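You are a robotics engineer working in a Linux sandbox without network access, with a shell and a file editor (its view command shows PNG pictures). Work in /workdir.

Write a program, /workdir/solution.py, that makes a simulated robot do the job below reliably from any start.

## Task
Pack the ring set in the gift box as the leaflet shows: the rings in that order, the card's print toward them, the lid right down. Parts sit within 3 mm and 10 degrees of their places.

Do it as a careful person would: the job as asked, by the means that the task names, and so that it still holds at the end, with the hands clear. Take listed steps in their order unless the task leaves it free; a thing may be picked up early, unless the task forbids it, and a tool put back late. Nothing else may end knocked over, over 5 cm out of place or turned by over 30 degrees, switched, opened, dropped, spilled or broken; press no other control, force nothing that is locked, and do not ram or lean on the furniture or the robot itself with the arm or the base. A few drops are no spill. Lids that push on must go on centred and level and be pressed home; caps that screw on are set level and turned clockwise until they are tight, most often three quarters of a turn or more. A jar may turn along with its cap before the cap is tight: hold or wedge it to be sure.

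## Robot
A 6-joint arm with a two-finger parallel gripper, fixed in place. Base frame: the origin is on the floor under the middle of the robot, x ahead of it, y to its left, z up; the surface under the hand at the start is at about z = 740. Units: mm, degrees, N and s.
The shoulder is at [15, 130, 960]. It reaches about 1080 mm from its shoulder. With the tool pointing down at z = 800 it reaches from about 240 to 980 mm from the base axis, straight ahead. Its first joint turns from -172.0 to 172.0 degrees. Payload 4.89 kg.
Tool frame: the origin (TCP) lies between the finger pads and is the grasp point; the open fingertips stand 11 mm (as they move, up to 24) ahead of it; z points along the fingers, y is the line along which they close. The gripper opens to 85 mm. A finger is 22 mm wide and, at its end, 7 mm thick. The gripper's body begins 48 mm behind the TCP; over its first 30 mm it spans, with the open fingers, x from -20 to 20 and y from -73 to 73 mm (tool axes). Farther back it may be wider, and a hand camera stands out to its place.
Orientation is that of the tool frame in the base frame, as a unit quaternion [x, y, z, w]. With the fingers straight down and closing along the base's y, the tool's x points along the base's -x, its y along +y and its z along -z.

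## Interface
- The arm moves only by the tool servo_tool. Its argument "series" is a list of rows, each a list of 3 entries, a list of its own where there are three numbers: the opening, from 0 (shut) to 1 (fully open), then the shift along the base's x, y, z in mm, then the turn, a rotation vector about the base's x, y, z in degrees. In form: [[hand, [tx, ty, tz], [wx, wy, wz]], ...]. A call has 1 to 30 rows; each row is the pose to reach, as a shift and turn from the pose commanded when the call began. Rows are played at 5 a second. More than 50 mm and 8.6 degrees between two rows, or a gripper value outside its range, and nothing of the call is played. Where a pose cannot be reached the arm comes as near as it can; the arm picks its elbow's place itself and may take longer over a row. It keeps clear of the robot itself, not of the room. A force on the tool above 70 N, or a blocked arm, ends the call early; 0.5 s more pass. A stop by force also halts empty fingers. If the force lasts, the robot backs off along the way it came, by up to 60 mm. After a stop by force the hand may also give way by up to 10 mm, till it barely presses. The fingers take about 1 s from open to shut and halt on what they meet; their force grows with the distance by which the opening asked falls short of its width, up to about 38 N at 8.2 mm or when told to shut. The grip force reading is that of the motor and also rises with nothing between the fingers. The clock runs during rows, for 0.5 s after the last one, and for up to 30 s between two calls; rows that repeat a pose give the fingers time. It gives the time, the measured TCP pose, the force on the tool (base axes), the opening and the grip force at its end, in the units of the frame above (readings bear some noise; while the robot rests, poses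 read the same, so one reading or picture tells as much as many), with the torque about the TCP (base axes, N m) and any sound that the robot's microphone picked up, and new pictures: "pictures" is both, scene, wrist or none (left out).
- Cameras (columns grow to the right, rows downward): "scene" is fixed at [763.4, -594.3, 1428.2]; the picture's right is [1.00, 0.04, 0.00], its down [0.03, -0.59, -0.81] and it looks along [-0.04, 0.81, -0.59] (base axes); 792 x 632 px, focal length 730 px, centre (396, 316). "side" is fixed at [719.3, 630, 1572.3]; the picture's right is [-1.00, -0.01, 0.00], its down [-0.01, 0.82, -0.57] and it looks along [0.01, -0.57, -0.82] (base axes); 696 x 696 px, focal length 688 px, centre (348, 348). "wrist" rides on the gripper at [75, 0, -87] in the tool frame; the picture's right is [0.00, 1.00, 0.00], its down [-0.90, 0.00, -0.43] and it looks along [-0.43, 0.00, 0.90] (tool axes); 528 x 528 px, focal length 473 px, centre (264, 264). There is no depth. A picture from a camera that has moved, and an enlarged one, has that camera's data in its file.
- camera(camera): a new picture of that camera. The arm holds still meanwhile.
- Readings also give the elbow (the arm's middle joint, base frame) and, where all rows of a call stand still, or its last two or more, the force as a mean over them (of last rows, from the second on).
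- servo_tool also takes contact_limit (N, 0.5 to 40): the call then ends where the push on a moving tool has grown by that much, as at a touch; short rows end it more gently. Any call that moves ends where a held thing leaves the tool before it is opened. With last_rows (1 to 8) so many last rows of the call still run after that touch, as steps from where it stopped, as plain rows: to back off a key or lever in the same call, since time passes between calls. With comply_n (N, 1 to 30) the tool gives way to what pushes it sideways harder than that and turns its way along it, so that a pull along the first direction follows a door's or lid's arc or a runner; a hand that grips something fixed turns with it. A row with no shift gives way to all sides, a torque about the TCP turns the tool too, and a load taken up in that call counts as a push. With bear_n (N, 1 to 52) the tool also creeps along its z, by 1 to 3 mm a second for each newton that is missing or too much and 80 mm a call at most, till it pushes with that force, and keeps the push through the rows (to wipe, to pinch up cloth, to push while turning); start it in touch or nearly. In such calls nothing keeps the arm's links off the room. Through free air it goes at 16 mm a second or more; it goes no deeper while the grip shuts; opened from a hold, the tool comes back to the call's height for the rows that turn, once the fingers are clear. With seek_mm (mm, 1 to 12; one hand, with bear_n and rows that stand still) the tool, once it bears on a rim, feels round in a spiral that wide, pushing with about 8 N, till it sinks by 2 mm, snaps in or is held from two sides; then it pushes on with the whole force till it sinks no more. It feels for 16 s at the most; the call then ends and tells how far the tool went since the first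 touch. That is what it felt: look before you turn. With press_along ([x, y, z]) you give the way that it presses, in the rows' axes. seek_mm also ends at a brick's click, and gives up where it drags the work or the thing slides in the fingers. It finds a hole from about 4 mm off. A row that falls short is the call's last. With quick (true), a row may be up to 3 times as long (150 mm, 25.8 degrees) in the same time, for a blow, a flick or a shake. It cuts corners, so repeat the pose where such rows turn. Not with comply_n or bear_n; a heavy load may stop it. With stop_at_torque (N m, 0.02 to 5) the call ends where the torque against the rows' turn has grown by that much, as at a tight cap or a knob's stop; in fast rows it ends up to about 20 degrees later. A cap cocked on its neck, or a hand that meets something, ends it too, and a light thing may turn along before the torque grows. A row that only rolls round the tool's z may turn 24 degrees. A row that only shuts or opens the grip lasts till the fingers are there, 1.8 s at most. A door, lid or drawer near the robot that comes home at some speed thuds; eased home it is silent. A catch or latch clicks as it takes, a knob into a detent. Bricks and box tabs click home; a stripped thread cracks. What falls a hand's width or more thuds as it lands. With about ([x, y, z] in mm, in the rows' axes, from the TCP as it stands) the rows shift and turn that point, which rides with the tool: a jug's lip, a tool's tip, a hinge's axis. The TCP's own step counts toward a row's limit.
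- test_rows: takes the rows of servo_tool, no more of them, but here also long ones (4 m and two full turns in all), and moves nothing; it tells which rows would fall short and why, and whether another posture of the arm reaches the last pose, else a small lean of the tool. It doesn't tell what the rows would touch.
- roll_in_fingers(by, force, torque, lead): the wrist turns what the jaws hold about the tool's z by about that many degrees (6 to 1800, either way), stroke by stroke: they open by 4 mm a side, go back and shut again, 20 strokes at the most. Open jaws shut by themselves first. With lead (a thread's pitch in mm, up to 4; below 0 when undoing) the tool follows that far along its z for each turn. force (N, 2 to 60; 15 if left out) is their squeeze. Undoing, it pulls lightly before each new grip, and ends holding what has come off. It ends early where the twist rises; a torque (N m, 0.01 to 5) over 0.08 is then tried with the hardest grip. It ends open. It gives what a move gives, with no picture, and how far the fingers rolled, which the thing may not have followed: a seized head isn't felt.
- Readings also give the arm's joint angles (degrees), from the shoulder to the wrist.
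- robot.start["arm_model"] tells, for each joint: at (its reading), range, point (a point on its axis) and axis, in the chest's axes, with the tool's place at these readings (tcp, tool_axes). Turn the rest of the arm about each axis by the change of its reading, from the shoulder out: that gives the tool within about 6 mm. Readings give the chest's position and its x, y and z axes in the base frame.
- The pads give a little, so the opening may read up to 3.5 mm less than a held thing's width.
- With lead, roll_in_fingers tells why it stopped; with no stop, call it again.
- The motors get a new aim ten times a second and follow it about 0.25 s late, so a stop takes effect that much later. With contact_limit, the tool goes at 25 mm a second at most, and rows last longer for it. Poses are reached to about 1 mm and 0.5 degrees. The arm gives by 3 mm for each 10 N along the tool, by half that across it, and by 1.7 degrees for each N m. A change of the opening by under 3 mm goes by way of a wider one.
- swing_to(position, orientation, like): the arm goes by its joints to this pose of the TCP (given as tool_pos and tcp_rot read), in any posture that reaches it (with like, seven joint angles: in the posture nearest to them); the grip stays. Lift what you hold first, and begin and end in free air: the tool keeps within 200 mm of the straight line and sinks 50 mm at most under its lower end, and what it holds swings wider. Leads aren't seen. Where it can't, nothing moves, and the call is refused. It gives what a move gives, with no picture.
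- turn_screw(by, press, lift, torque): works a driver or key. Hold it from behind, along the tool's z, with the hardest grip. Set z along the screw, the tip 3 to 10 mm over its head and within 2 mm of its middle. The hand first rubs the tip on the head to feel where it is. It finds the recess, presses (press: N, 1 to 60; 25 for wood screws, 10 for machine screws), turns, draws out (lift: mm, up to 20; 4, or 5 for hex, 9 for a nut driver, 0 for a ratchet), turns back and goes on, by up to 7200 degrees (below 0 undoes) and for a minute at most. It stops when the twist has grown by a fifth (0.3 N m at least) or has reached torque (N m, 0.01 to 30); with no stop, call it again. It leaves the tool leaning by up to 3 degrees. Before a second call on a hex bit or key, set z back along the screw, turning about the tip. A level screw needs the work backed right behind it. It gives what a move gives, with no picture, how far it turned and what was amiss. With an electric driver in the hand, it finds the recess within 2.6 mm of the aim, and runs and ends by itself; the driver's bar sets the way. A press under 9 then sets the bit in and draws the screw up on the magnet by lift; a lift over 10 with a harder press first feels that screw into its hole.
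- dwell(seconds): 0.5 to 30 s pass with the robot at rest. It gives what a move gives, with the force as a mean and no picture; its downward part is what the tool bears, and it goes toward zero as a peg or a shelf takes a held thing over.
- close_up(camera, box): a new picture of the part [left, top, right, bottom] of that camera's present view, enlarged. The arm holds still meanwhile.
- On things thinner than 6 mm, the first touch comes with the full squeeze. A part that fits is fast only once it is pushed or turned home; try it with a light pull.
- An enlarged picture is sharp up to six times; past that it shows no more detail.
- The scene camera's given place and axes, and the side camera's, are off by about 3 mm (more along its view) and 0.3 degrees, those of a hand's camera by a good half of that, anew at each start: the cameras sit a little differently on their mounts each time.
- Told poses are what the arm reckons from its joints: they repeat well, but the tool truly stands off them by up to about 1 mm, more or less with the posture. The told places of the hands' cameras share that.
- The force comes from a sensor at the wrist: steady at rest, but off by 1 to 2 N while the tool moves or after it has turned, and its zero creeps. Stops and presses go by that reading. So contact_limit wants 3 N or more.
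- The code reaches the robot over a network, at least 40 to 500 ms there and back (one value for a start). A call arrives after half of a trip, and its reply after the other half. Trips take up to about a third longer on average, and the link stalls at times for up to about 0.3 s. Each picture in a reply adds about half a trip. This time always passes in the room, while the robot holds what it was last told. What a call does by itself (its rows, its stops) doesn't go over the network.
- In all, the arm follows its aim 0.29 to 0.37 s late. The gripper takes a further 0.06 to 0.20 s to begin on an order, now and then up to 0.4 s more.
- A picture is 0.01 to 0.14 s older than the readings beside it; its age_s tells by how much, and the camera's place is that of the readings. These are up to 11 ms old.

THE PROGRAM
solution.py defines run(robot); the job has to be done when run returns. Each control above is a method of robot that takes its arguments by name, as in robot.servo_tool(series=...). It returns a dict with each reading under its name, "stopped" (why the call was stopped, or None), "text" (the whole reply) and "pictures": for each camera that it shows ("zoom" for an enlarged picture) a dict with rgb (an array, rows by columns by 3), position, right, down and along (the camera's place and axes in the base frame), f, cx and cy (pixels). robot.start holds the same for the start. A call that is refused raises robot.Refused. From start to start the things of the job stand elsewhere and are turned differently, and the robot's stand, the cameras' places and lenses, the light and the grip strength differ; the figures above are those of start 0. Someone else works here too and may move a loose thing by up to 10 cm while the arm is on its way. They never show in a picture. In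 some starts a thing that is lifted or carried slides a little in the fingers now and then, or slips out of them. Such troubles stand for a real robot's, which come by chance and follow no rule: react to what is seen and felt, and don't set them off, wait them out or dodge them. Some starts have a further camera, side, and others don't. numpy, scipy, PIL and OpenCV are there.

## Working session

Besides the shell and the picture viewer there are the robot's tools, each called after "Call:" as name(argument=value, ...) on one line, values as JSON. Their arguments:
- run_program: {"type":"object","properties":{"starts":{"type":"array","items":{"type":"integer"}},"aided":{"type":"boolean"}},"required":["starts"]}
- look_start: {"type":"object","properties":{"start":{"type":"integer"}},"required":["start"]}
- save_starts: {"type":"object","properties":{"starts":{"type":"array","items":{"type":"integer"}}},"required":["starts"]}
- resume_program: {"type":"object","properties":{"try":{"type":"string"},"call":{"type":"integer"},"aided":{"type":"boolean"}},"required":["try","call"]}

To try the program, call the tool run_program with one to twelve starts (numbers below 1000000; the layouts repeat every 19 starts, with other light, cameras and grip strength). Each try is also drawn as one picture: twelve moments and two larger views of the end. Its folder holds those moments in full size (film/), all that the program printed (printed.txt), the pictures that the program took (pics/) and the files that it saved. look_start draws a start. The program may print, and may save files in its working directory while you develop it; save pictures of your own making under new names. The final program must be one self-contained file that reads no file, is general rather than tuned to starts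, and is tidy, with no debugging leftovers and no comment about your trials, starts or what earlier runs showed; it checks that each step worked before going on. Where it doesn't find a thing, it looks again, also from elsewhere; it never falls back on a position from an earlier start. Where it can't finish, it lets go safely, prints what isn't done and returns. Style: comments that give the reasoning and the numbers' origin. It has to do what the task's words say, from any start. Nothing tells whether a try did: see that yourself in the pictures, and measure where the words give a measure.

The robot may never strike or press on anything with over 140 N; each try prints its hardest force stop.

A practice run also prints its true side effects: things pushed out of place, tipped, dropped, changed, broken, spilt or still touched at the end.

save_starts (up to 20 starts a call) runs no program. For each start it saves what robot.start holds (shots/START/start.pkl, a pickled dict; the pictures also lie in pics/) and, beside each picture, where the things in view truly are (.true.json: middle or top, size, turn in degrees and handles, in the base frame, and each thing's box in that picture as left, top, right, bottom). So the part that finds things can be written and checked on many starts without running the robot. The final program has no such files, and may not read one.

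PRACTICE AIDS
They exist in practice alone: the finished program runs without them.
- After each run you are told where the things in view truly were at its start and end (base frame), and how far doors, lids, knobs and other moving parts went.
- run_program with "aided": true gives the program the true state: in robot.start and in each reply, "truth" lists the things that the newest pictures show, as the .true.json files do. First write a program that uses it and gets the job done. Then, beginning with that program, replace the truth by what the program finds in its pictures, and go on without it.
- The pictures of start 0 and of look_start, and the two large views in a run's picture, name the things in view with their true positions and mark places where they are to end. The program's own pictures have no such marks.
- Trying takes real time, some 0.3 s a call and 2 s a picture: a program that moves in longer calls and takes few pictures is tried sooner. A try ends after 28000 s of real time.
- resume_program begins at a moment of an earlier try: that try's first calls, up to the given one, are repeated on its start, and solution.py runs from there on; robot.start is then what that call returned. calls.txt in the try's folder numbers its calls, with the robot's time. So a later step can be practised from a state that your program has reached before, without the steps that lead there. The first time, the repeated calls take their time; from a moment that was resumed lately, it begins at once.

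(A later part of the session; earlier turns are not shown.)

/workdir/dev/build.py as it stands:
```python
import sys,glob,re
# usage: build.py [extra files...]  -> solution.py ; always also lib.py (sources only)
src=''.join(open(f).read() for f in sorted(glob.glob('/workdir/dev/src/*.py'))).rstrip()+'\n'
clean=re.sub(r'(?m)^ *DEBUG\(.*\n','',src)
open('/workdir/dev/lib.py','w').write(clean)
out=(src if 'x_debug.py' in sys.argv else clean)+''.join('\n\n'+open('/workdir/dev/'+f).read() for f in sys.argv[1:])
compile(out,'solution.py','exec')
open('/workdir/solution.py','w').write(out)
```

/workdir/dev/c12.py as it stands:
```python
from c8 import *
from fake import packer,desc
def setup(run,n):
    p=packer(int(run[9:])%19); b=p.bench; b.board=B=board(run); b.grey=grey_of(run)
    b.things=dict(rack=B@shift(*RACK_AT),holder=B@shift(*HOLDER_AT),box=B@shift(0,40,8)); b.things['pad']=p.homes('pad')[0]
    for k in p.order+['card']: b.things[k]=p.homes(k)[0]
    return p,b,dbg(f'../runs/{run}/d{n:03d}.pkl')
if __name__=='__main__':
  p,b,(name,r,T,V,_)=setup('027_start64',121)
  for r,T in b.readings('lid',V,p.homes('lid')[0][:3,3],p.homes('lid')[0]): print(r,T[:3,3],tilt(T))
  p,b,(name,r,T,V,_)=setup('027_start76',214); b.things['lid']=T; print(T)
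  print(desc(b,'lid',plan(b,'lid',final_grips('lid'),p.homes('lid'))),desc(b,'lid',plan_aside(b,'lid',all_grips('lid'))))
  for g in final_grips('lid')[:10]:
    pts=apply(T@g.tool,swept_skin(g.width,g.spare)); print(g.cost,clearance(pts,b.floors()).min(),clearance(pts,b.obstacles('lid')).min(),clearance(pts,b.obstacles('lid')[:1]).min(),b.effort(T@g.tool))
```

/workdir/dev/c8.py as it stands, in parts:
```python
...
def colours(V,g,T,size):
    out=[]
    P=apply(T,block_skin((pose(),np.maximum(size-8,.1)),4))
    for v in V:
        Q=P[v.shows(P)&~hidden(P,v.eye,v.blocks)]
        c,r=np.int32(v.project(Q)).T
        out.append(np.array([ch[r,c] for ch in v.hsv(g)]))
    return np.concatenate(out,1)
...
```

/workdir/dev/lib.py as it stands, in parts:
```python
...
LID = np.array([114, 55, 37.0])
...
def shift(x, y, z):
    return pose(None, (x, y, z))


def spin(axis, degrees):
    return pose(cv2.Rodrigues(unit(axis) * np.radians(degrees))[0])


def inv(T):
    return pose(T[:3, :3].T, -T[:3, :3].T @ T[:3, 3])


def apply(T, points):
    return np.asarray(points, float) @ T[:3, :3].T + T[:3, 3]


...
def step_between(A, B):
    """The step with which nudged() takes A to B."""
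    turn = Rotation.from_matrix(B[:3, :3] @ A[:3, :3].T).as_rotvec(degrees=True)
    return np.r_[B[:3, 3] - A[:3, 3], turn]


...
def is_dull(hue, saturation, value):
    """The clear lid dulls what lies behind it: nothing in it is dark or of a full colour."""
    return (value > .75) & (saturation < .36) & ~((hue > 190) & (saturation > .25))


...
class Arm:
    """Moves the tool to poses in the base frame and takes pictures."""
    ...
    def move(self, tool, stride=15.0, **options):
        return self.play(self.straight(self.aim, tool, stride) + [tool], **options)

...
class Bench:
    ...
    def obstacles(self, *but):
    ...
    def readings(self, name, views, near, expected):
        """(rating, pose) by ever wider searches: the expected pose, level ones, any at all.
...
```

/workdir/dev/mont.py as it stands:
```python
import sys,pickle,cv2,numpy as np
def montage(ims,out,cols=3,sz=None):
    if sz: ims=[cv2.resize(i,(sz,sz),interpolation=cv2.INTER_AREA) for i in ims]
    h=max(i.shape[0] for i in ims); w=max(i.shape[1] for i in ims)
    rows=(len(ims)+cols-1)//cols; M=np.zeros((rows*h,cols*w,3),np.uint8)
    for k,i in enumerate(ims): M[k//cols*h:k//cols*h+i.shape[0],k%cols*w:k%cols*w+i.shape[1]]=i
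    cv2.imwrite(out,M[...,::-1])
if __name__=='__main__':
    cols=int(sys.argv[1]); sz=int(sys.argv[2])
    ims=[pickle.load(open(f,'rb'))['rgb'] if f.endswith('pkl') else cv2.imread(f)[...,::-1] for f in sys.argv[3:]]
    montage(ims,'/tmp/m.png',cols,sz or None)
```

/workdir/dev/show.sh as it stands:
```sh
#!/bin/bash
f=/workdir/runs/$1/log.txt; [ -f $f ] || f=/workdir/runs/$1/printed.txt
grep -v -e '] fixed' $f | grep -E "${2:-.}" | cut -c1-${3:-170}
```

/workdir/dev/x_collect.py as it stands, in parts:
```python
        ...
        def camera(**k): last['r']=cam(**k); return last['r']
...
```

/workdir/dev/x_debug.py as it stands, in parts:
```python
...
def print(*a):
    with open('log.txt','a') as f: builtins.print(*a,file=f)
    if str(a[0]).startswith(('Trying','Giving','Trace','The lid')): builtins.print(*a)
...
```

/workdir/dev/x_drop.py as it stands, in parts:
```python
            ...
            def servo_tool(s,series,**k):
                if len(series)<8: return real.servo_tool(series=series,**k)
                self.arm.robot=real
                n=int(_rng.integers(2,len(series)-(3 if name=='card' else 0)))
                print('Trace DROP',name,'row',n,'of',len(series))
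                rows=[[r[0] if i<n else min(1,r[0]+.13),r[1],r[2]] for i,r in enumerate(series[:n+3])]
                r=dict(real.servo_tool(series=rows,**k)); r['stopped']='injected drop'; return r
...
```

View /tmp/m.png

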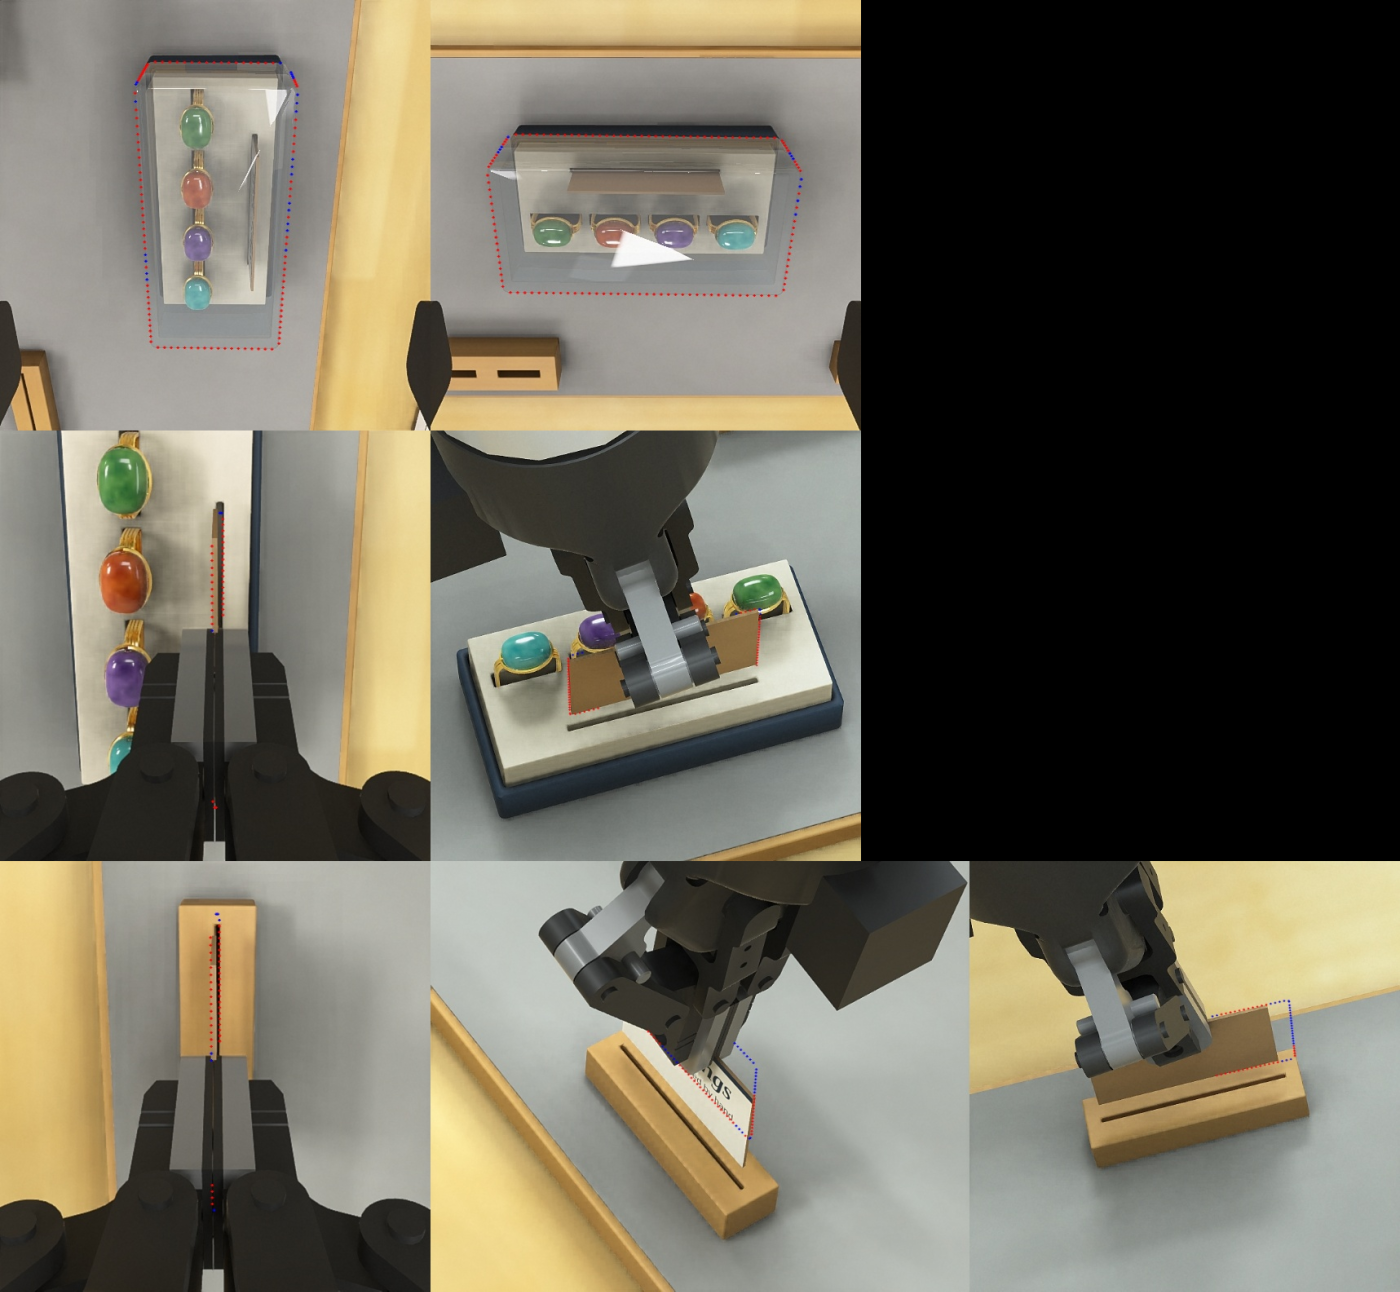

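```bash
cd /workdir/dev; cat > c14.py <<'EOF'
import re,glob,numpy as np,collections,sys
np.set_printoptions(precision=2,suppress=True,linewidth=190)
S=collections.defaultdict(list)
for f in sorted(glob.glob(sys.argv[1])):
    held=None;first=False
    for l in open(f):
        m=re.search(r'gripped (\w+)',l)
        if m: first=True; tgt=None
        m=re.search(r'target (\w+) #\d+ (\S+)/1.* d \[(.*?)\]',l)
        if m: tgt=m.group(1),float(m.group(2)),np.array(m.group(3).split(),float)
        m=re.search(r'held (\w+) #\d+ (\S+)/(\d).* d \[(.*?)\]',l)
        if m: held=float(m.group(2)),int(m.group(3)),np.array(m.group(4).split(),float)
        m=re.search(r'lowered (\w+) \[(.*?)\]',l)
        if m and first and tgt and tgt[0]!='holder':
            first=False; d=np.array(m.group(2).split(),float); n=m.group(1)
            n=n if n in('pad','card','lid') else 'ring'
            S[n].append(d[2]<4)
            if n==sys.argv[2] or d[2]>4: print(f[8:-8],n,'IN ' if d[2]<4 else 'OUT',tgt[1],held[:2],held[2],'x %.2f y %.2f z %.1f'%((d[0]-d[1])*.707,(d[0]+d[1])*.707,d[2]))
print({k:(sum(v),len(v)) for k,v in S.items()})
EOF
python3 c14.py '../runs/0[12][5-8]_*/log.txt' card; grep fixed ../runs/028_start100/log.txt | sed -n '11,22p'
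```

```text
015_start39 card IN  0.88 (0.89, 3) [-0.37 -0.17 -0.57 -0.24 -0.82 -0.01] x -0.35 y 0.25 z 0.5
015_start41 card IN  0.85 (0.81, 3) [ 0.11  0.01 -0.67  0.14 -0.1   0.27] x -0.21 y -0.12 z 0.2
015_start43 card IN  0.88 (0.8, 3) [-0.15 -0.18 -1.38 -0.67 -0.1  -0.02] x 0.47 y -0.16 z 0.9
015_start45 card IN  0.86 (0.77, 3) [ 0.03 -0.2  -0.12 -0.55 -0.25  0.07] x -0.07 y -0.13 z 0.1
015_start49 ring OUT 0.85 (0.79, 3) [ 0.68 -0.14  0.6  -0.68 -1.32 -0.42] x 0.13 y 1.41 z 11.3
015_start49 card OUT 0.46 (0.54, 3) [-0.81 -0.2  -1.6  -0.9  -0.47 -0.6 ] x 0.26 y -0.16 z 10.5
015_start50 card OUT 0.96 (0.77, 3) [ 0.62  0.2  -0.7   0.31 -0.08  0.32] x -0.23 y -0.04 z 11.2
015_start51 pad OUT 1.0 (0.94, 3) [ 0.2   0.17 -0.24  1.03 -0.03 -0.23] x 0.53 y 0.04 z 10.7
015_start51 card IN  0.72 (0.87, 3) [-0.3  -0.13 -0.58 -0.32 -0.21  0.05] x 0.05 y 0.02 z 0.1
015_start52 card OUT 0.93 (0.83, 2) [ 0.33 -0.09  0.03 -0.51 -0.53 -0.81] x 0.12 y 0.06 z 11.5
015_start53 card IN  0.86 (0.72, 3) [-0.6  -0.06 -0.64 -0.4   0.23 -0.48] x 0.45 y 0.13 z 0.8
015_start54 card IN  0.85 (0.78, 3) [-0.29  0.15 -0.89  0.49  0.06 -0.17] x 0.33 y -0.33 z 0.9
015_start55 card IN  0.4 (0.68, 3) [ 0.49 -0.35 -0.73 -0.71 -0.38 -0.05] x -0.14 y 0.06 z 0.1
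016_start56 pad OUT 0.97 (0.89, 3) [-0.12  0.25  0.29  0.58 -0.22  0.33] x 0.05 y 0.50 z 10.8
016_start66 ring OUT 0.83 (0.84, 2) [ 0.43 -0.18  0.06 -1.17 -0.96  1.7 ] x 0.47 y -0.89 z 11.2
027_start65 pad OUT 1.0 (0.94, 2) [ 0.05  0.   -0.21 -0.11  0.22  0.12] x 0.29 y 0.23 z 10.5
027_start65 card IN  0.83 (0.81, 2) [ 0.3  -0.09 -0.18 -0.07 -0.63 -0.06] x 0.24 y 0.45 z 0.5
027_start69 ring OUT 0.86 (0.6, 3) [-0.25  0.3  -0.43  1.63  1.99 -0.26] x -0.22 y -0.91 z 10.6
027_start69 ring OUT 0.89 (0.58, 3) [-0.36  0.34 -0.17  1.67  1.8   0.11] x -0.27 y -0.99 z 10.5
027_start69 card OUT 0.73 (0.65, 3) [ 1.04 -0.11 -1.25 -0.31 -0.78 -0.57] x 0.03 y -0.86 z 11.3
027_start74 ring OUT 0.79 (0.74, 3) [ 0.39 -0.16  0.46 -0.92 -0.68 -0.03] x 0.28 y 0.62 z 11.5
027_start75 ring OUT 0.87 (0.6, 3) [  2.83   0.29   1.17   1.46 -15.38   0.05] x -0.35 y -0.35 z 14.1
027_start75 card OUT 0.42 (0.63, 3) [-0.29  0.31 -1.42 -0.04 -0.49 -0.3 ] x 0.15 y 0.21 z 8.4
027_start76 pad OUT 1.0 (0.95, 3) [ 0.15  0.06 -1.04  0.25 -0.11 -0.01] x 0.35 y 0.11 z 10.1
027_start76 card IN  0.9 (0.7, 3) [-0.89 -0.04  0.29  0.    0.21  0.01] x 0.47 y 0.25 z 0.2
028_start100 card OUT 0.76 (0.79, 2) [ 1.2   0.49  0.4   2.05 -1.56 -0.16] x 0.30 y 0.77 z 12.8
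028_start100 card IN  0.67 (0.82, 2) [-0.03 -0.14 -0.69 -0.32 -0.3   0.05] x 0.11 y 0.52 z 0.1
028_start101 card IN  0.95 (0.72, 3) [ 0.07  0.02 -0.73 -0.21 -0.63 -0.14] x 0.25 y 0.31 z 0.1
028_start102 card IN  0.9 (0.78, 2) [ 0.03  0.06 -0.06  0.24  0.11  0.36] x 0.62 y 0.01 z 0.5
028_start103 card IN  0.81 (0.74, 3) [-0.71  0.15  0.04  0.15 -0.33  0.14] x -0.06 y 0.16 z 0.3
028_start104 card IN  0.98 (0.87, 2) [-0.22 -0.01 -0.04  0.15 -0.95 -0.25] x -0.49 y -0.15 z 0.1
028_start105 card OUT 0.94 (0.87, 3) [ 0.11  0.13  0.06  0.13 -0.09  0.3 ] x -0.09 y 1.21 z 11.2
028_start106 card IN  0.99 (0.8, 3) [-0.43 -0.04 -0.92 -0.14 -0.22  0.02] x -0.06 y 0.00 z 0.0
028_start107 pad OUT 0.97 (0.93, 2) [-0.15  0.15 -0.08  0.72  0.06  0.09] x 0.08 y -0.11 z 10.9
028_start107 card OUT 0.94 (0.74, 2) [ 0.21 -0.08 -0.16  0.33  0.31  0.99] x 0.08 y -1.23 z 11.1
028_start108 pad OUT 1.0 (0.74, 3) [ 0.55  0.04 -0.45  0.58 -0.1   0.39] x 0.27 y 0.00 z 10.2
028_start108 card OUT 0.98 (0.82, 2) [-0.43 -0.25 -0.34 -0.5  -0.37 -0.08] x -0.04 y 0.01 z 11.7
028_start109 card IN  0.9 (0.87, 3) [-0.59 -0.08 -0.01  0.   -0.27 -0.08] x -0.42 y 0.25 z 0.2
028_start110 pad OUT 1.0 (0.95, 3) [0.18 0.13 0.14 1.1  0.04 0.09] x 0.67 y -0.02 z 10.6
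028_start110 card OUT 0.52 (0.71, 3) [-0.24 -0.44 -0.55 -0.63 -0.89 -0.34] x 0.37 y -0.05 z 10.5
028_start111 card IN  0.75 (0.8, 3) [-0.81 -0.1  -0.01 -1.18 -0.08  0.26] x -0.18 y 0.45 z 0.7
{'pad': (np.int64(34), 41), 'ring': (np.int64(164), 170), 'card': (np.int64(18), 28), 'lid': (np.int64(29), 29)}
[259 480s] fixed scene 0.16 [ 0.69 -0.82  2.43  0.11  0.11 -0.02]
[260 480s] fixed side 0.68 [ 0.06 -0.1   0.17 -0.09  0.04 -0.22]
[264 484s] fixed scene 0.08 [-0.48 -0.27  0.83  0.05 -0.05  0.05]
[265 484s] fixed side 0.75 [ 0.56 -1.01 -5.48 -0.08  0.06 -0.05]
[298 544s] fixed scene 0.28 [ 0.57 -0.57  3.01  0.13  0.16 -0.  ]
[299 544s] fixed side 0.63 [ 0.26  0.55  3.19 -0.1   0.05  0.03]
[311 557s] fixed scene 0.21 [ 0.21 -0.69  1.2   0.07  0.01 -0.07]
[312 557s] fixed side 0.61 [ 0.28  0.51  3.53 -0.11  0.05  0.03]
[324 570s] fixed scene 0.15 [-0.16 -0.32  2.31  0.11  0.06  0.01]
[325 570s] fixed side 0.59 [ 0.34  0.44  3.48 -0.1   0.06  0.05]
[331 577s] fixed scene 0.66 [ 1.26 -0.84  0.25  0.11  0.16 -0.1 ]
[332 577s] fixed side 1.00 [ 0.45  0.4  -2.69 -0.08  0.04 -0.02]
```

```bash
cd /workdir/dev; cat x_push.py | head -40; grep -E "settled|lowered" ../runs/028_start10[57]/log.txt | cut -c14-120 | sed -n '1,40p'
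```

```text
def run(robot):
    arm=Arm.__new__(Arm); arm.robot=robot; arm.reading=robot.start; arm.bias=np.zeros(3); arm.aim=arm.measured; arm.opening=67
    def card(tag=''):
        t=[t for t in robot.camera(camera='wrist')['truth'] if 'card' in t['name']]; r=arm.reading
        print(tag,[(x['centre'],x['yaw'],x['tilt']) for x in t],r['tool_pos'],r['gripper_width'],r['finger_force'],r['force'],(r['stopped'] or '')[:50])
    F=turned_like(shift(839,33.3,752)@spin(Z,-45+90)@spin(Y,180),arm.aim); u=unit([1,-1,0]); v=unit([1,1,0])
    def at(x,y,z,op): return shift(*(x*u+y*v+(z+fingertip(op))*Z))@F
    arm.move(at(0,0,4,67)); arm.move(at(0,0,-5,67),1); card('pressed')
    arm.move(at(12,0,-5,67),.6); card('slow push, 10 N')
    arm.move(at(12,0,5,67)); arm.set_opening(80); arm.move(at(3,0,5,80)); arm.move(at(3,0,-2,80),1); card('pressed')
    arm.move(at(-20,0,-2,80),30); card('fast push'); arm.move(at(-20,0,15,80)); card()
    c=np.array([t for t in robot.camera(camera='wrist')['truth'] if 'card' in t['name']][0]['centre']); x=(c-F[:3,3])@u
    arm.set_opening(68); arm.move(at(x,22,15,60)); arm.move(at(x,22,-5,60),1,contact_limit=4); card('beside')
    arm.set_opening(57); card('shut'); arm.move(at(x,22,15,60),2); card('lifted')
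    arm.set_opening(53); card('harder'); arm.move(at(x,22,25,60),2); card('lifted')
    raise SystemExit(1)
tart105/log.txt:[82 197s] settled 0 [-0.19  0.24  0.  ] w 47.9 19.7 F [0.1, 0.3, -0.4]
tart105/log.txt:[83 202s] lowered pad [ 0.11  0.44  0.38  0.33 -0.01  0.03] w 47.9 20.4 F [0.0, -0.5, 1.1]
tart105/log.txt:[119 274s] settled 4 [ 0.25  0.4  -0.  ] w 10.9 16.2 F [0.4, -0.1, 0.2]
tart105/log.txt:[120 278s] lowered green [ 0.25  0.3  -0.31 -0.04 -0.12 -0.21] w 10.9 16.4 F [-0.5, 0.3, 0.
tart105/log.txt:[152 344s] settled 0 [-0.04 -0.2  -0.  ] w 10.9 15.4 F [0.3, 0.4, 0.1]
tart105/log.txt:[153 349s] lowered orange [ 0.16 -0.3  -0.06 -0.11 -0.26  0.08] w 10.9 14.9 F [-0.1, -0.4, 
tart105/log.txt:[189 420s] settled 4 [-0.33 -0.31 -0.  ] w 10.9 15.8 F [0.0, -0.2, -0.2]
tart105/log.txt:[190 425s] lowered purple [ 0.47 -0.71 -0.37 -0.01  0.25 -0.12] w 10.9 15.3 F [0.4, -0.4, 3
tart105/log.txt:[226 497s] settled 4 [-0.28  0.43 -0.  ] w 10.9 15.8 F [-0.5, -0.4, -0.3]
tart105/log.txt:[227 502s] lowered teal [-0.18 -0.07 -1.12 -0.26  0.2   0.24] w 10.9 15.6 F [0.6, 0.3, 1.2]
tart105/log.txt:[266 580s] settled 4 [1.29 0.62 0.  ] w 0.9 14.1 F [0.1, -0.6, 0.1]
tart105/log.txt:[267 582s] lowered card [ 0.79  0.92 11.22 -0.33 -0.13 -0.1 ] w 0.9 14.2 F [0.0, -0.2, 0.6]
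tart105/log.txt:[279 597s] settled 4 [-0.4   0.75 -0.  ] w 0.9 13.7 F [0.9, -0.1, 0.4]
tart105/log.txt:[280 599s] lowered card [-0.3   0.75 10.13  0.2  -0.02 -0.33] w 0.9 13.9 F [-0.2, 0.1, 0.7]
tart105/log.txt:[291 612s] settled 3 [0.09 0.14 0.  ] w 0.9 14.2 F [-0.7, 0.2, 0.7]
tart105/log.txt:[292 615s] lowered card [ 0.19  0.34 10.61  0.27 -0.13  0.31] w 0.9 13.9 F [0.2, -0.3, 1.1]
tart105/log.txt:[300 624s] settled 0 [-0.39  0.14  0.  ] w 0.9 13.4 F [-0.1, 0.2, 0.2]
tart105/log.txt:[301 626s] lowered card [ 0.01  0.14 10.8   0.12 -0.33 -0.18] w 0.9 14.3 F [-0.6, 0.3, -0.1
tart105/log.txt:[309 637s] settled 0 [ 0.08 -0.29  0.  ] w 0.9 13.8 F [-0.3, 0.3, 0.3]
tart105/log.txt:[310 641s] lowered card [ 0.28 -0.19  3.12  0.02 -0.08  0.23] w 0.9 14.0 F [0.1, -0.3, 1.5]
tart105/log.txt:[374 779s] settled 0 [0.16 0.11 0.  ] w 55.3 20.5 F [-0.3, 0.0, -1.0]
tart105/log.txt:[375 783s] lowered lid [ 0.56  0.31  0.72 -0.18  0.29 -0.19] w 55.3 20.3 F [0.0, 0.0, 0.6]
tart107/log.txt:[85 177s] settled 0 [ 0.18 -0.24  0.  ] w 48.0 25.0 F [-0.6, 0.3, 0.1]
tart107/log.txt:[86 180s] lowered pad [-0.02 -0.14 10.9  -0.04 -0.1  -0.33] w 48.0 25.1 F [0.2, 0.0, -0.1]
tart107/log.txt:[95 187s] settled 1 [-0.28  0.05  0.  ] w 48.0 25.1 F [0.1, -0.2, 0.6]
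tart107/log.txt:[96 192s] lowered pad [-0.18 -0.05  0.35 -0.15  0.05  0.15] w 48.0 25.7 F [-0.1, -0.3, 1.2]
tart107/log.txt:[140 271s] settled 4 [ 0.33 -0.49  0.  ] w 10.8 20.5 F [-0.1, -0.2, 0.2]
tart107/log.txt:[141 276s] lowered green [ 0.13  0.31  0.02 -0.19 -0.18  0.06] w 10.8 20.2 F [0.3, 0.3, 1.2
tart107/log.txt:[189 356s] settled 4 [-0.6  0.8 -0. ] w 10.8 19.2 F [-0.1, -0.1, 0.3]
tart107/log.txt:[190 360s] lowered orange [-0.5   0.1   0.34 -0.07 -0.23 -0.27] w 10.8 20.0 F [0.1, 0.5, 1.
tart107/log.txt:[227 436s] settled 0 [-0.14  0.21 -0.  ] w 20.8 31.8 F [0.4, 0.0, -0.6]
tart107/log.txt:[228 438s] lowered purple [-0.24 -0.09  0.35 -0.17 -0.14 -0.3 ] w 20.8 32.1 F [0.5, 0.4, 0.
tart107/log.txt:[250 472s] settled 0 [-0.25  0.09 -0.  ] w 10.8 20.6 F [0.0, -0.4, 0.0]
tart107/log.txt:[251 476s] lowered purple [ 0.15 -0.21  0.34 -0.17 -0.07  0.1 ] w 10.8 20.9 F [0.8, 0.2, 1.
tart107/log.txt:[286 544s] settled 4 [-0.68 -0.43 -0.  ] w 20.8 31.6 F [0.1, -0.7, -0.1]
tart107/log.txt:[287 546s] lowered teal [-0.58 -0.33 -0.06  0.1  -0.08  0.31] w 20.8 31.9 F [0.1, 0.0, 0.7]
tart107/log.txt:[313 586s] settled 4 [ 0.3   0.06 -0.  ] w 10.8 19.7 F [0.3, 0.1, 0.2]
tart107/log.txt:[314 591s] lowered teal [ 0.3   0.26  0.03 -0.06  0.25 -0.05] w 10.8 19.6 F [-0.1, -0.4, 0.
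tart107/log.txt:[353 658s] settled 4 [-0.11 -1.03  0.  ] w 0.9 25.8 F [-0.4, 0.4, -0.7]
tart107/log.txt:[354 660s] lowered card [-0.81 -0.93 11.11  0.22  0.33 -0.04] w 0.9 25.6 F [0.0, -0.1, 1.1]
```

```bash
cd /workdir/dev; ./show.sh 028_start105 . 250 | sed -n '/gripped card/,$p' | grep -v -e settled -e NOTE | sed -E 's/ F \[.*//; s/ +/ /g; s/ [0-9]+s\]/]/' | head -22 | cut -c1-140; cat > x_seek.py <<'EOF'
def run(robot):
    np.set_printoptions(precision=2,suppress=True)
    arm=Arm.__new__(Arm); arm.robot=robot; arm.reading=robot.dwell(seconds=.5); arm.bias=np.zeros(3); arm.aim=arm.measured; arm.opening=0
    top=arm.aim; B=spin(Z,-45)
    def rep(tag='',truth=False):
        r=arm.reading
        t=[(t['centre'],t['yaw'],t['tilt']) for t in robot.camera(camera='wrist')['truth'] if t['name'] in('care card','blue gift box')] if truth else ''
        print(tag,apply(inv(B),(arm.measured-top)[:3,3]),r['force'],'%.1f'%r['time'],(r['stopped'] or '')[:90],t)
    def at(x,y,z): return shift(*apply(B,(x,y,z)))@top
    rep('start',True)
    for x,y in ((0,1.5),(0,-1.5),(2,1.5),(-2,-2.5)):
        arm.move(at(x,y,-5),3); arm.move(at(x,y,-23),1,contact_limit=4); rep('touch %s %s'%(x,y))
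        r=arm.reading=robot.servo_tool(series=[[0,[0,0,0],[0,0,0]]]*5,bear_n=4,seek_mm=4,press_along=[0,0,-1]); arm.aim=arm.measured
        rep('seek',True); print({k:v for k,v in r.items() if k not in('text','truth','pictures','joint angles','elbow','chest position','chest axes','tcp_rot','wrist_torque')})
        arm.move(shift(0,0,14)@arm.aim,3); rep('up',True)
    raise SystemExit(1)
EOF
python3 build.py x_seek.py
```

```text
[254] gripped card w 0.9 14.0
[258] target pad #36 0.94/1 at [831.2 38.9 767. ] yaw -45.0 tilt 0.3 d [ 0.28 -0.42 0. 0. 0. -0.03]
[260] held card #37 0.87/3 at [842.3 50.4 803.8] yaw -44.6 tilt 0.4 d [ 0.11 0.13 0.06 0.13 -0.09 0.3 ]
[267] lowered card [ 0.79 0.92 11.22 -0.33 -0.13 -0.1 ] w 0.9 14.2
[271] target pad #38 0.90/1 at [831.2 39. 767. ] yaw -45.0 tilt 0.3 d [ 0.21 -0.3 0. 0. 0. -0.03]
[273] held card #39 0.87/3 at [842.8 49.6 803.1] yaw -45.3 tilt 0.4 d [-0.15 0.11 -0.02 -0.01 -0.29 -0.22]
[280] lowered card [-0.3 0.75 10.13 0.2 -0.02 -0.33] w 0.9 13.9
[284] target pad #40 0.88/1 at [831.2 38.9 767. ] yaw -45.0 tilt 0.3 d [ 0.26 -0.37 0. 0. 0. -0.02]
[286] held card #41 0.81/3 at [842.4 50. 803.9] yaw -44.7 tilt 0.7 d [ 0.2 -0.05 0.04 -0.09 0.5 0.13]
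[292] lowered card [ 0.19 0.34 10.61 0.27 -0.13 0.31] w 0.9 13.9
[296] target pad #42 0.92/1 at [831.2 39. 767. ] yaw -45.0 tilt 0.3 d [ 0.25 -0.35 0. 0. 0. -0.02]
[298] held card #43 0.87/3 at [842.6 49.7 803.7] yaw -45.2 tilt 0.4 d [-0.12 0.05 0. 0.03 -0.25 -0.12]
[301] lowered card [ 0.01 0.14 10.8 0.12 -0.33 -0.18] w 0.9 14.3
[305] target pad #44 0.91/1 at [831.3 39. 767. ] yaw -45.0 tilt 0.3 d [ 0.25 -0.29 0. 0. 0. -0.03]
[307] held card #45 0.73/3 at [842.4 49.5 795. ] yaw -46.1 tilt 2.2 d [ 0.84 -0.04 -8.7 -0.91 -1.89 -0.94]
[310] lowered card [ 0.28 -0.19 3.12 0.02 -0.08 0.23] w 0.9 14.0
[311] pushed card [ 0.48 0.51 1.32 -0.06 -0.29 0.23] w 0.9 14.0
[319] expect card #46 0.86/2 at [842.5 49.4 783.7] yaw -45.2 tilt 0.3 d [-0.39 -1.45 -0.61 0.13 0.15 -0.44]
[319] home card [ 0.83 -0.92 0.71 0.3 -0.1 -0.24] w 84.8 0.0
The card is in its place.
[324] expect pad #47 0.86/2 at [832.1 38.6 766.6] yaw -45.2 tilt 0.1 d [ 1.1 0.05 -0.41 -0.17 -0.06 -0.24]
[324] home pad [ 0.93 0.29 -0.01 0.21 -0.01 -0.29] w 84.8 0.0
```

Call:
resume_program(try="028_start105", call=260, aided=true)

```text
start 105: the program crashed; ended at 638 s after 26 calls; force stops 0; side effects: set card is still touched; picture: runs/029_start105/film.png
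truly, at the start (base frame, mm): ring pad middle [708.0, 228.0, 763.0], turned -52.0 degrees; green stone ring middle [660.0, 22.0, 766.0], turned -77.0 degrees; orange stone ring middle [673.0, 107.0, 766.0], turned 68.0 degrees; purple stone ring middle [756.0, -12.0, 766.0], turned 77.0 degrees; teal stone ring middle [641.0, 144.0, 766.0], turned 117.0 degrees; care card middle [856.0, -134.0, 771.0], turned -45.0 degrees; clear lid middle [1037.0, -71.0, 768.0], turned 157.0 degrees; pink stone ring middle [662.0, 61.0, 772.0], turned -45.0 degrees; ring packing board middle [803.0, 11.0, 754.0], turned -45.0 degrees
truly, at the end (base frame, mm): ring pad middle [832.0, 41.0, 767.0], turned -45.0 degrees; green stone ring middle [800.0, 63.0, 781.0], turned -45.0 degrees; orange stone ring middle [818.0, 45.0, 781.0], turned 135.0 degrees; purple stone ring middle [836.0, 27.0, 781.0], turned 135.0 degrees; teal stone ring middle [854.0, 9.0, 781.0], turned 135.0 degrees; care card middle [843.0, 52.0, 797.0], turned -45.0 degrees; clear lid middle [1037.0, -71.0, 768.0], turned 157.0 degrees; blue gift box middle [832.0, 40.0, 760.0], turned -45.0 degrees; ring packing board middle [803.0, 11.0, 754.0], turned -45.0 degrees; pink stone ring middle [662.0, 61.0, 772.0], turned -45.0 degrees; ring set leaflet middle [1049.0, 192.0, 873.0], turned -42.0 degrees
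': 599.8, 'tool_pos': [843.2, 52.2, 814.3], 'force': [0.0, 0.4, 2.4], 'mean force': [-0.41, 0.04, 3.44], 'gripper_width': 0.9, 'finger_force': 13.7, "joints allow a turn about the tool's z of": [130.0, -210.0], 'the tool went since the first touch': [0.9, 2.3, -10.8], 'stopped in row 5': 'it sank and bears again, or is held from two sides; the commanded pose is now the measured one'}
up [-0.78  1.06 -7.7 ] [-0.1, 0.4, -0.3] 602.6  [([843.0, 52.0, 796.0], -45.0, 0), ([831.0, 40.0, 760.0], -45.0, 0)]
touch 2 1.5 [ 2.33  1.48 -9.8 ] [0.7, -0.2, 0.6] 607.7 stopped in row 10: the force on the tool changed by as much as was asked; the commanded po 
seek [ -1.34   0.35 -21.2 ] [0.0, -0.2, 1.1] 616.6 stopped in row 5: it sank and bears again, or is held from two sides; the commanded pose i [([841.0, 52.0, 783.0], -45.0, 0), ([831.0, 40.0, 760.0], -45.0, 0)]
{'stopped': 'stopped in row 5: it sank and bears again, or is held from two sides; the commanded pose is now the measured one', 'time': 616.6, 'tool_pos': [841.9, 52.1, 814.1], 'force': [0.0, -0.2, 1.1], 'mean force': [0.46, 0.05, 3.17], 'gripper_width': 0.9, 'finger_force': 13.9, "joints allow a turn about the tool's z of": [130.0, -210.0], 'the tool went since the first touch': [-3.5, 1.7, -10.9], 'stopped in row 5': 'it sank and bears again, or is held from two sides; the commanded pose is now the measured one'}
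up [-1.34 -0.07 -7.4 ] [0.7, -0.1, -0.7] 619.4  [([841.0, 52.0, 797.0], -45.0, 0), ([831.0, 40.0, 760.0], -45.0, 0)]
touch -2 -2.5 [-1.48 -2.05 -9.9 ] [-0.3, -0.5, 1.9] 624.1 stopped in row 8: the force on the tool changed by as much as was asked; the commanded pos 
seek [ -0.35   1.2  -21.1 ] [-0.4, -0.1, 1.3] 634.6 stopped in row 5: it sank and bears again, or is held from two sides; the commanded pose i [([843.0, 52.0, 783.0], -45.0, 0), ([831.0, 40.0, 760.0], -45.0, 0)]
{'stopped': 'stopped in row 5: it sank and bears again, or is held from two sides; the commanded pose is now the measured one', 'time': 634.6, 'tool_pos': [843.2, 52.0, 814.2], 'force': [-0.4, -0.1, 1.3], 'mean force': [-0.33, 0.05, 4.13], 'gripper_width': 0.9, 'finger_force': 13.5, "joints allow a turn about the tool's z of": [130.0, -210.0], 'the tool went since the first touch': [3.3, 1.4, -11.0], 'stopped in row 5': 'it sank and bears again, or is held from two sides; the commanded pose is now the measured one'}
up [-0.21  1.2  -7.4 ] [0.0, -0.4, 0.2] 637.5  [([843.0, 52.0, 797.0], -45.0, 0), ([832.0, 40.0, 760.0], -45.0, 0)]
```

```bash
cd /workdir/dev; python3 build.py x_debug.py; cat > c15.py <<'EOF'
from c12 import *
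for run,n,kind,r,d,T,V,g in []: pass
for f in sorted(glob.glob('../runs/028_*/log.txt')):
    run=f.split('/')[2]; l=open(f).read()
    n=int(re.findall(r'expect lid #(\d+)',l)[-1]); k=int(re.findall(r'expect pad #(\d+)',l)[-1])
    p,b,(name,r,T,V,_)=setup(run,n); P=dbg(f[:-7]+'d%03d.pkl'%k)[2]
    h,s,v=colours(V,b.grey,T,LID)
    for v_ in V: v_.blocks=v_.blocks[:10]+b.obstacles('pad','lid')
    r2,Q=next(b.readings('pad',V,P[:3,3],P)); print(run,'%.2f'%r,'%.2f'%r2,step_between(P,Q),'pale %.2f %.2f'%(is_dull(h,s,v).mean(),is_dull(h,s,v*1.5).mean()),' targets',' '.join(re.findall(r'target pad #\d+ (\S+)/',l)[:9]))
EOF
python3 c15.py; python3 mont.py 4 400 ../runs/028_start100/d04[357]_*.jpg $(ls ../runs/028_start110/d*target_pad.jpg | sed -n 5p)
```

```text
028_start100 0.78 0.95 [-0.02  0.06 -0.4   0.45 -0.73  0.05] pale 0.98 0.99  targets 0.84 0.82 0.77 0.77 0.64 0.43 0.76 0.82 0.29
028_start101 0.77 0.98 [-0.01 -0.36  0.2  -0.34  0.78  0.03] pale 0.98 0.98  targets 0.91 0.85 0.83 0.79 0.95 0.90
028_start102 0.75 0.76 [ 0.3   0.02 -0.28  0.07 -0.15 -0.14] pale 0.90 0.98  targets 0.96 0.89 0.92 0.83 0.90 0.91 0.67 0.68 0.69
028_start103 0.78 0.98 [ 0.08  0.07  0.63 -0.27  0.31 -0.01] pale 0.99 0.99  targets 0.93 0.86 0.88 0.91 0.89 0.81 0.83
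028_start104 0.75 0.90 [-0.31 -0.15 -0.06  0.2   0.08  0.15] pale 0.98 0.98  targets 0.88 0.81 0.82 0.86 0.86 0.98 0.78
028_start105 0.74 0.99 [ 0.06  0.04  0.07  0.16  0.   -0.12] pale 0.99 0.99  targets 0.89 0.89 0.86 0.85 0.94 0.90 0.88 0.92 0.91
028_start106 0.79 0.99 [ 0.04 -0.39 -0.23  0.14 -0.11 -0.02] pale 0.97 0.98  targets 0.89 0.89 0.94 0.90 0.91 0.99 0.93
028_start107 0.71 1.05 [ 0.33  0.11 -0.2   0.39 -0.17 -0.44] pale 0.98 0.99  targets 0.87 0.86 0.79 0.76 0.80 0.94 0.97 0.85
028_start108 0.73 1.05 [-0.3  -0.38 -0.14  0.15 -0.3  -0.14] pale 0.99 0.99  targets 0.89 0.84 0.83 0.80 0.85 0.98 0.99 0.97 0.95
028_start109 0.79 1.06 [-0.12  0.12  0.09  0.49 -0.69  0.03] pale 0.98 0.98  targets 0.97 0.89 0.93 0.91 0.90 0.96
028_start110 0.74 0.93 [ 0.27 -0.07 -0.2   0.77 -0.9   0.07] pale 0.98 0.98  targets 0.98 0.94 0.94 0.94 0.52 0.87 0.82
028_start111 0.79 0.97 [-0.19 -0.51 -0.41  0.2  -0.31  0.11] pale 0.98 0.98  targets 0.90 0.88 0.84 0.86 0.80 0.93 0.75 0.85
```

View /tmp/m.png

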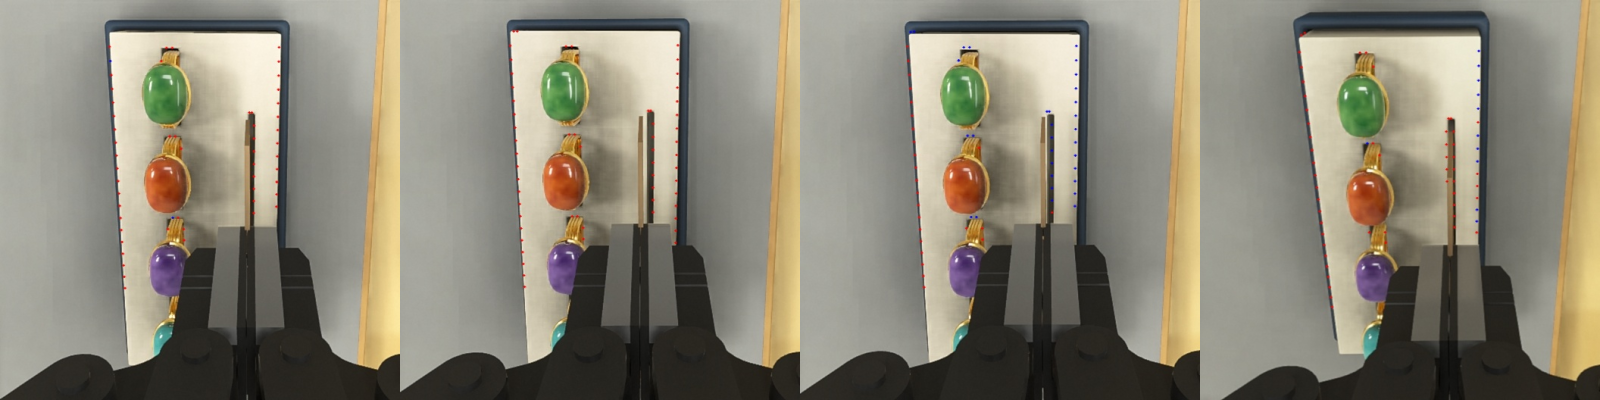

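```bash
cd /workdir/dev; for s in 100 102 103 106; do ./show.sh 028_start$s . 250 | grep -v -e NOTE -e settled | grep -m1 -B1 -A9 "no longer" | sed -E 's/ F \[.*//; s/ +/ /g; s/ [0-9]+s\]/]/' | cut -c1-110 | grep -v -e stock -e home -e plan -e gripped -e target -e held; echo; done
```

```text
Trying again: the pad is no longer where it was.
[339] lowered card [-0.4 0.74 9.86 0.19 -0.29 -0.1 ] w 0.8 19.7
[352] lowered card [-0.16 -0.06 9.7 0.14 0.22 0.14] w 0.8 19.8

[145] last orange #20 0.00/1 at [527. 163.7 744.2] yaw 141.1 tilt 80.9 d [ 0.01 -0. 0. 0. -0. -0. ]
Trying again: the orange ring is no longer where it was.
[156] expect orange #21 0.00/2 at [527. 163.7 744.2] yaw 141.2 tilt 80.9 d [ 0.01 0.01 0.02 0. 0.02 -0. ]
[156] measure orange #22 0.00/2 none
[178] measure orange #23 0.94/2 at [574.1 242. 744.5] yaw 160.5 tilt 80.3
[182] expect orange #24 0.98/2 at [574.4 241.9 744.3] yaw 160.0 tilt 81.4 d [-0.24 -0.1 -0.12 1.13 -0.51 -0.09
[185] last orange #25 0.96/1 at [574.3 242.3 744. ] yaw 160.0 tilt 81.4 d [ 0.27 -0.36 0.35 -0. 0. 0. ]

[115] last green #16 0.48/1 at [475.1 -3.7 743.5] yaw 163.7 tilt 78.6 d [ 0.03 -0.12 0.14 -0. 0. -0. ]
Trying again: the green ring is no longer where it was.
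[126] expect green #17 0.97/2 at [475.1 -3.6 743.5] yaw 163.7 tilt 79.3 d [ 0.11 -0.08 0.23 0.75 -0.02 0.14]
[129] last green #18 0.94/1 at [475.3 -3.1 743.3] yaw 163.7 tilt 79.3 d [-0. -0.38 0.41 -0. -0. -0. ]
[143] lowered green [ 0.54 -0.19 -0.18 -0.15 0.18 -0.01] w 20.7 12.0
[151] expect green #20 0.91/2 at [670.9 -11.1 765.8] yaw 106.2 tilt 0.5 d [-0.39 0.23 0.57 -0.57 -0.45 1.2 ]

[73] last pad #10 0.03/1 at [650.2 268.7 762.8] yaw 77.4 tilt 0.1 d [-0.01 -0.04 -0. 0. 0. 0. ]
Trying again: the pad is no longer where it was.
[84] expect pad #11 0.04/2 at [650.4 268.8 762.8] yaw 77.7 tilt 0.6 d [ 0.18 -0.2 0.03 -0.17 0.47 0.28]
[84] measure pad #12 0.47/2 at [687.1 229.4 764. ] yaw 74.6 tilt 2.4
[84] tumbled pad #13 0.96/2 at [677.7 195.2 764. ] yaw -105.3 tilt 1.8
[88] expect pad #14 0.95/2 at [678. 195.7 763.3] yaw 74.4 tilt 0.6 d [ 0.33 -0.03 -0.15 0.82 -0.17 -0.08]
[91] last pad #15 0.97/1 at [677.9 195.6 763. ] yaw 74.4 tilt 0.1 d [-0.05 -0.02 -0.17 0. 0.01 0.01]
```

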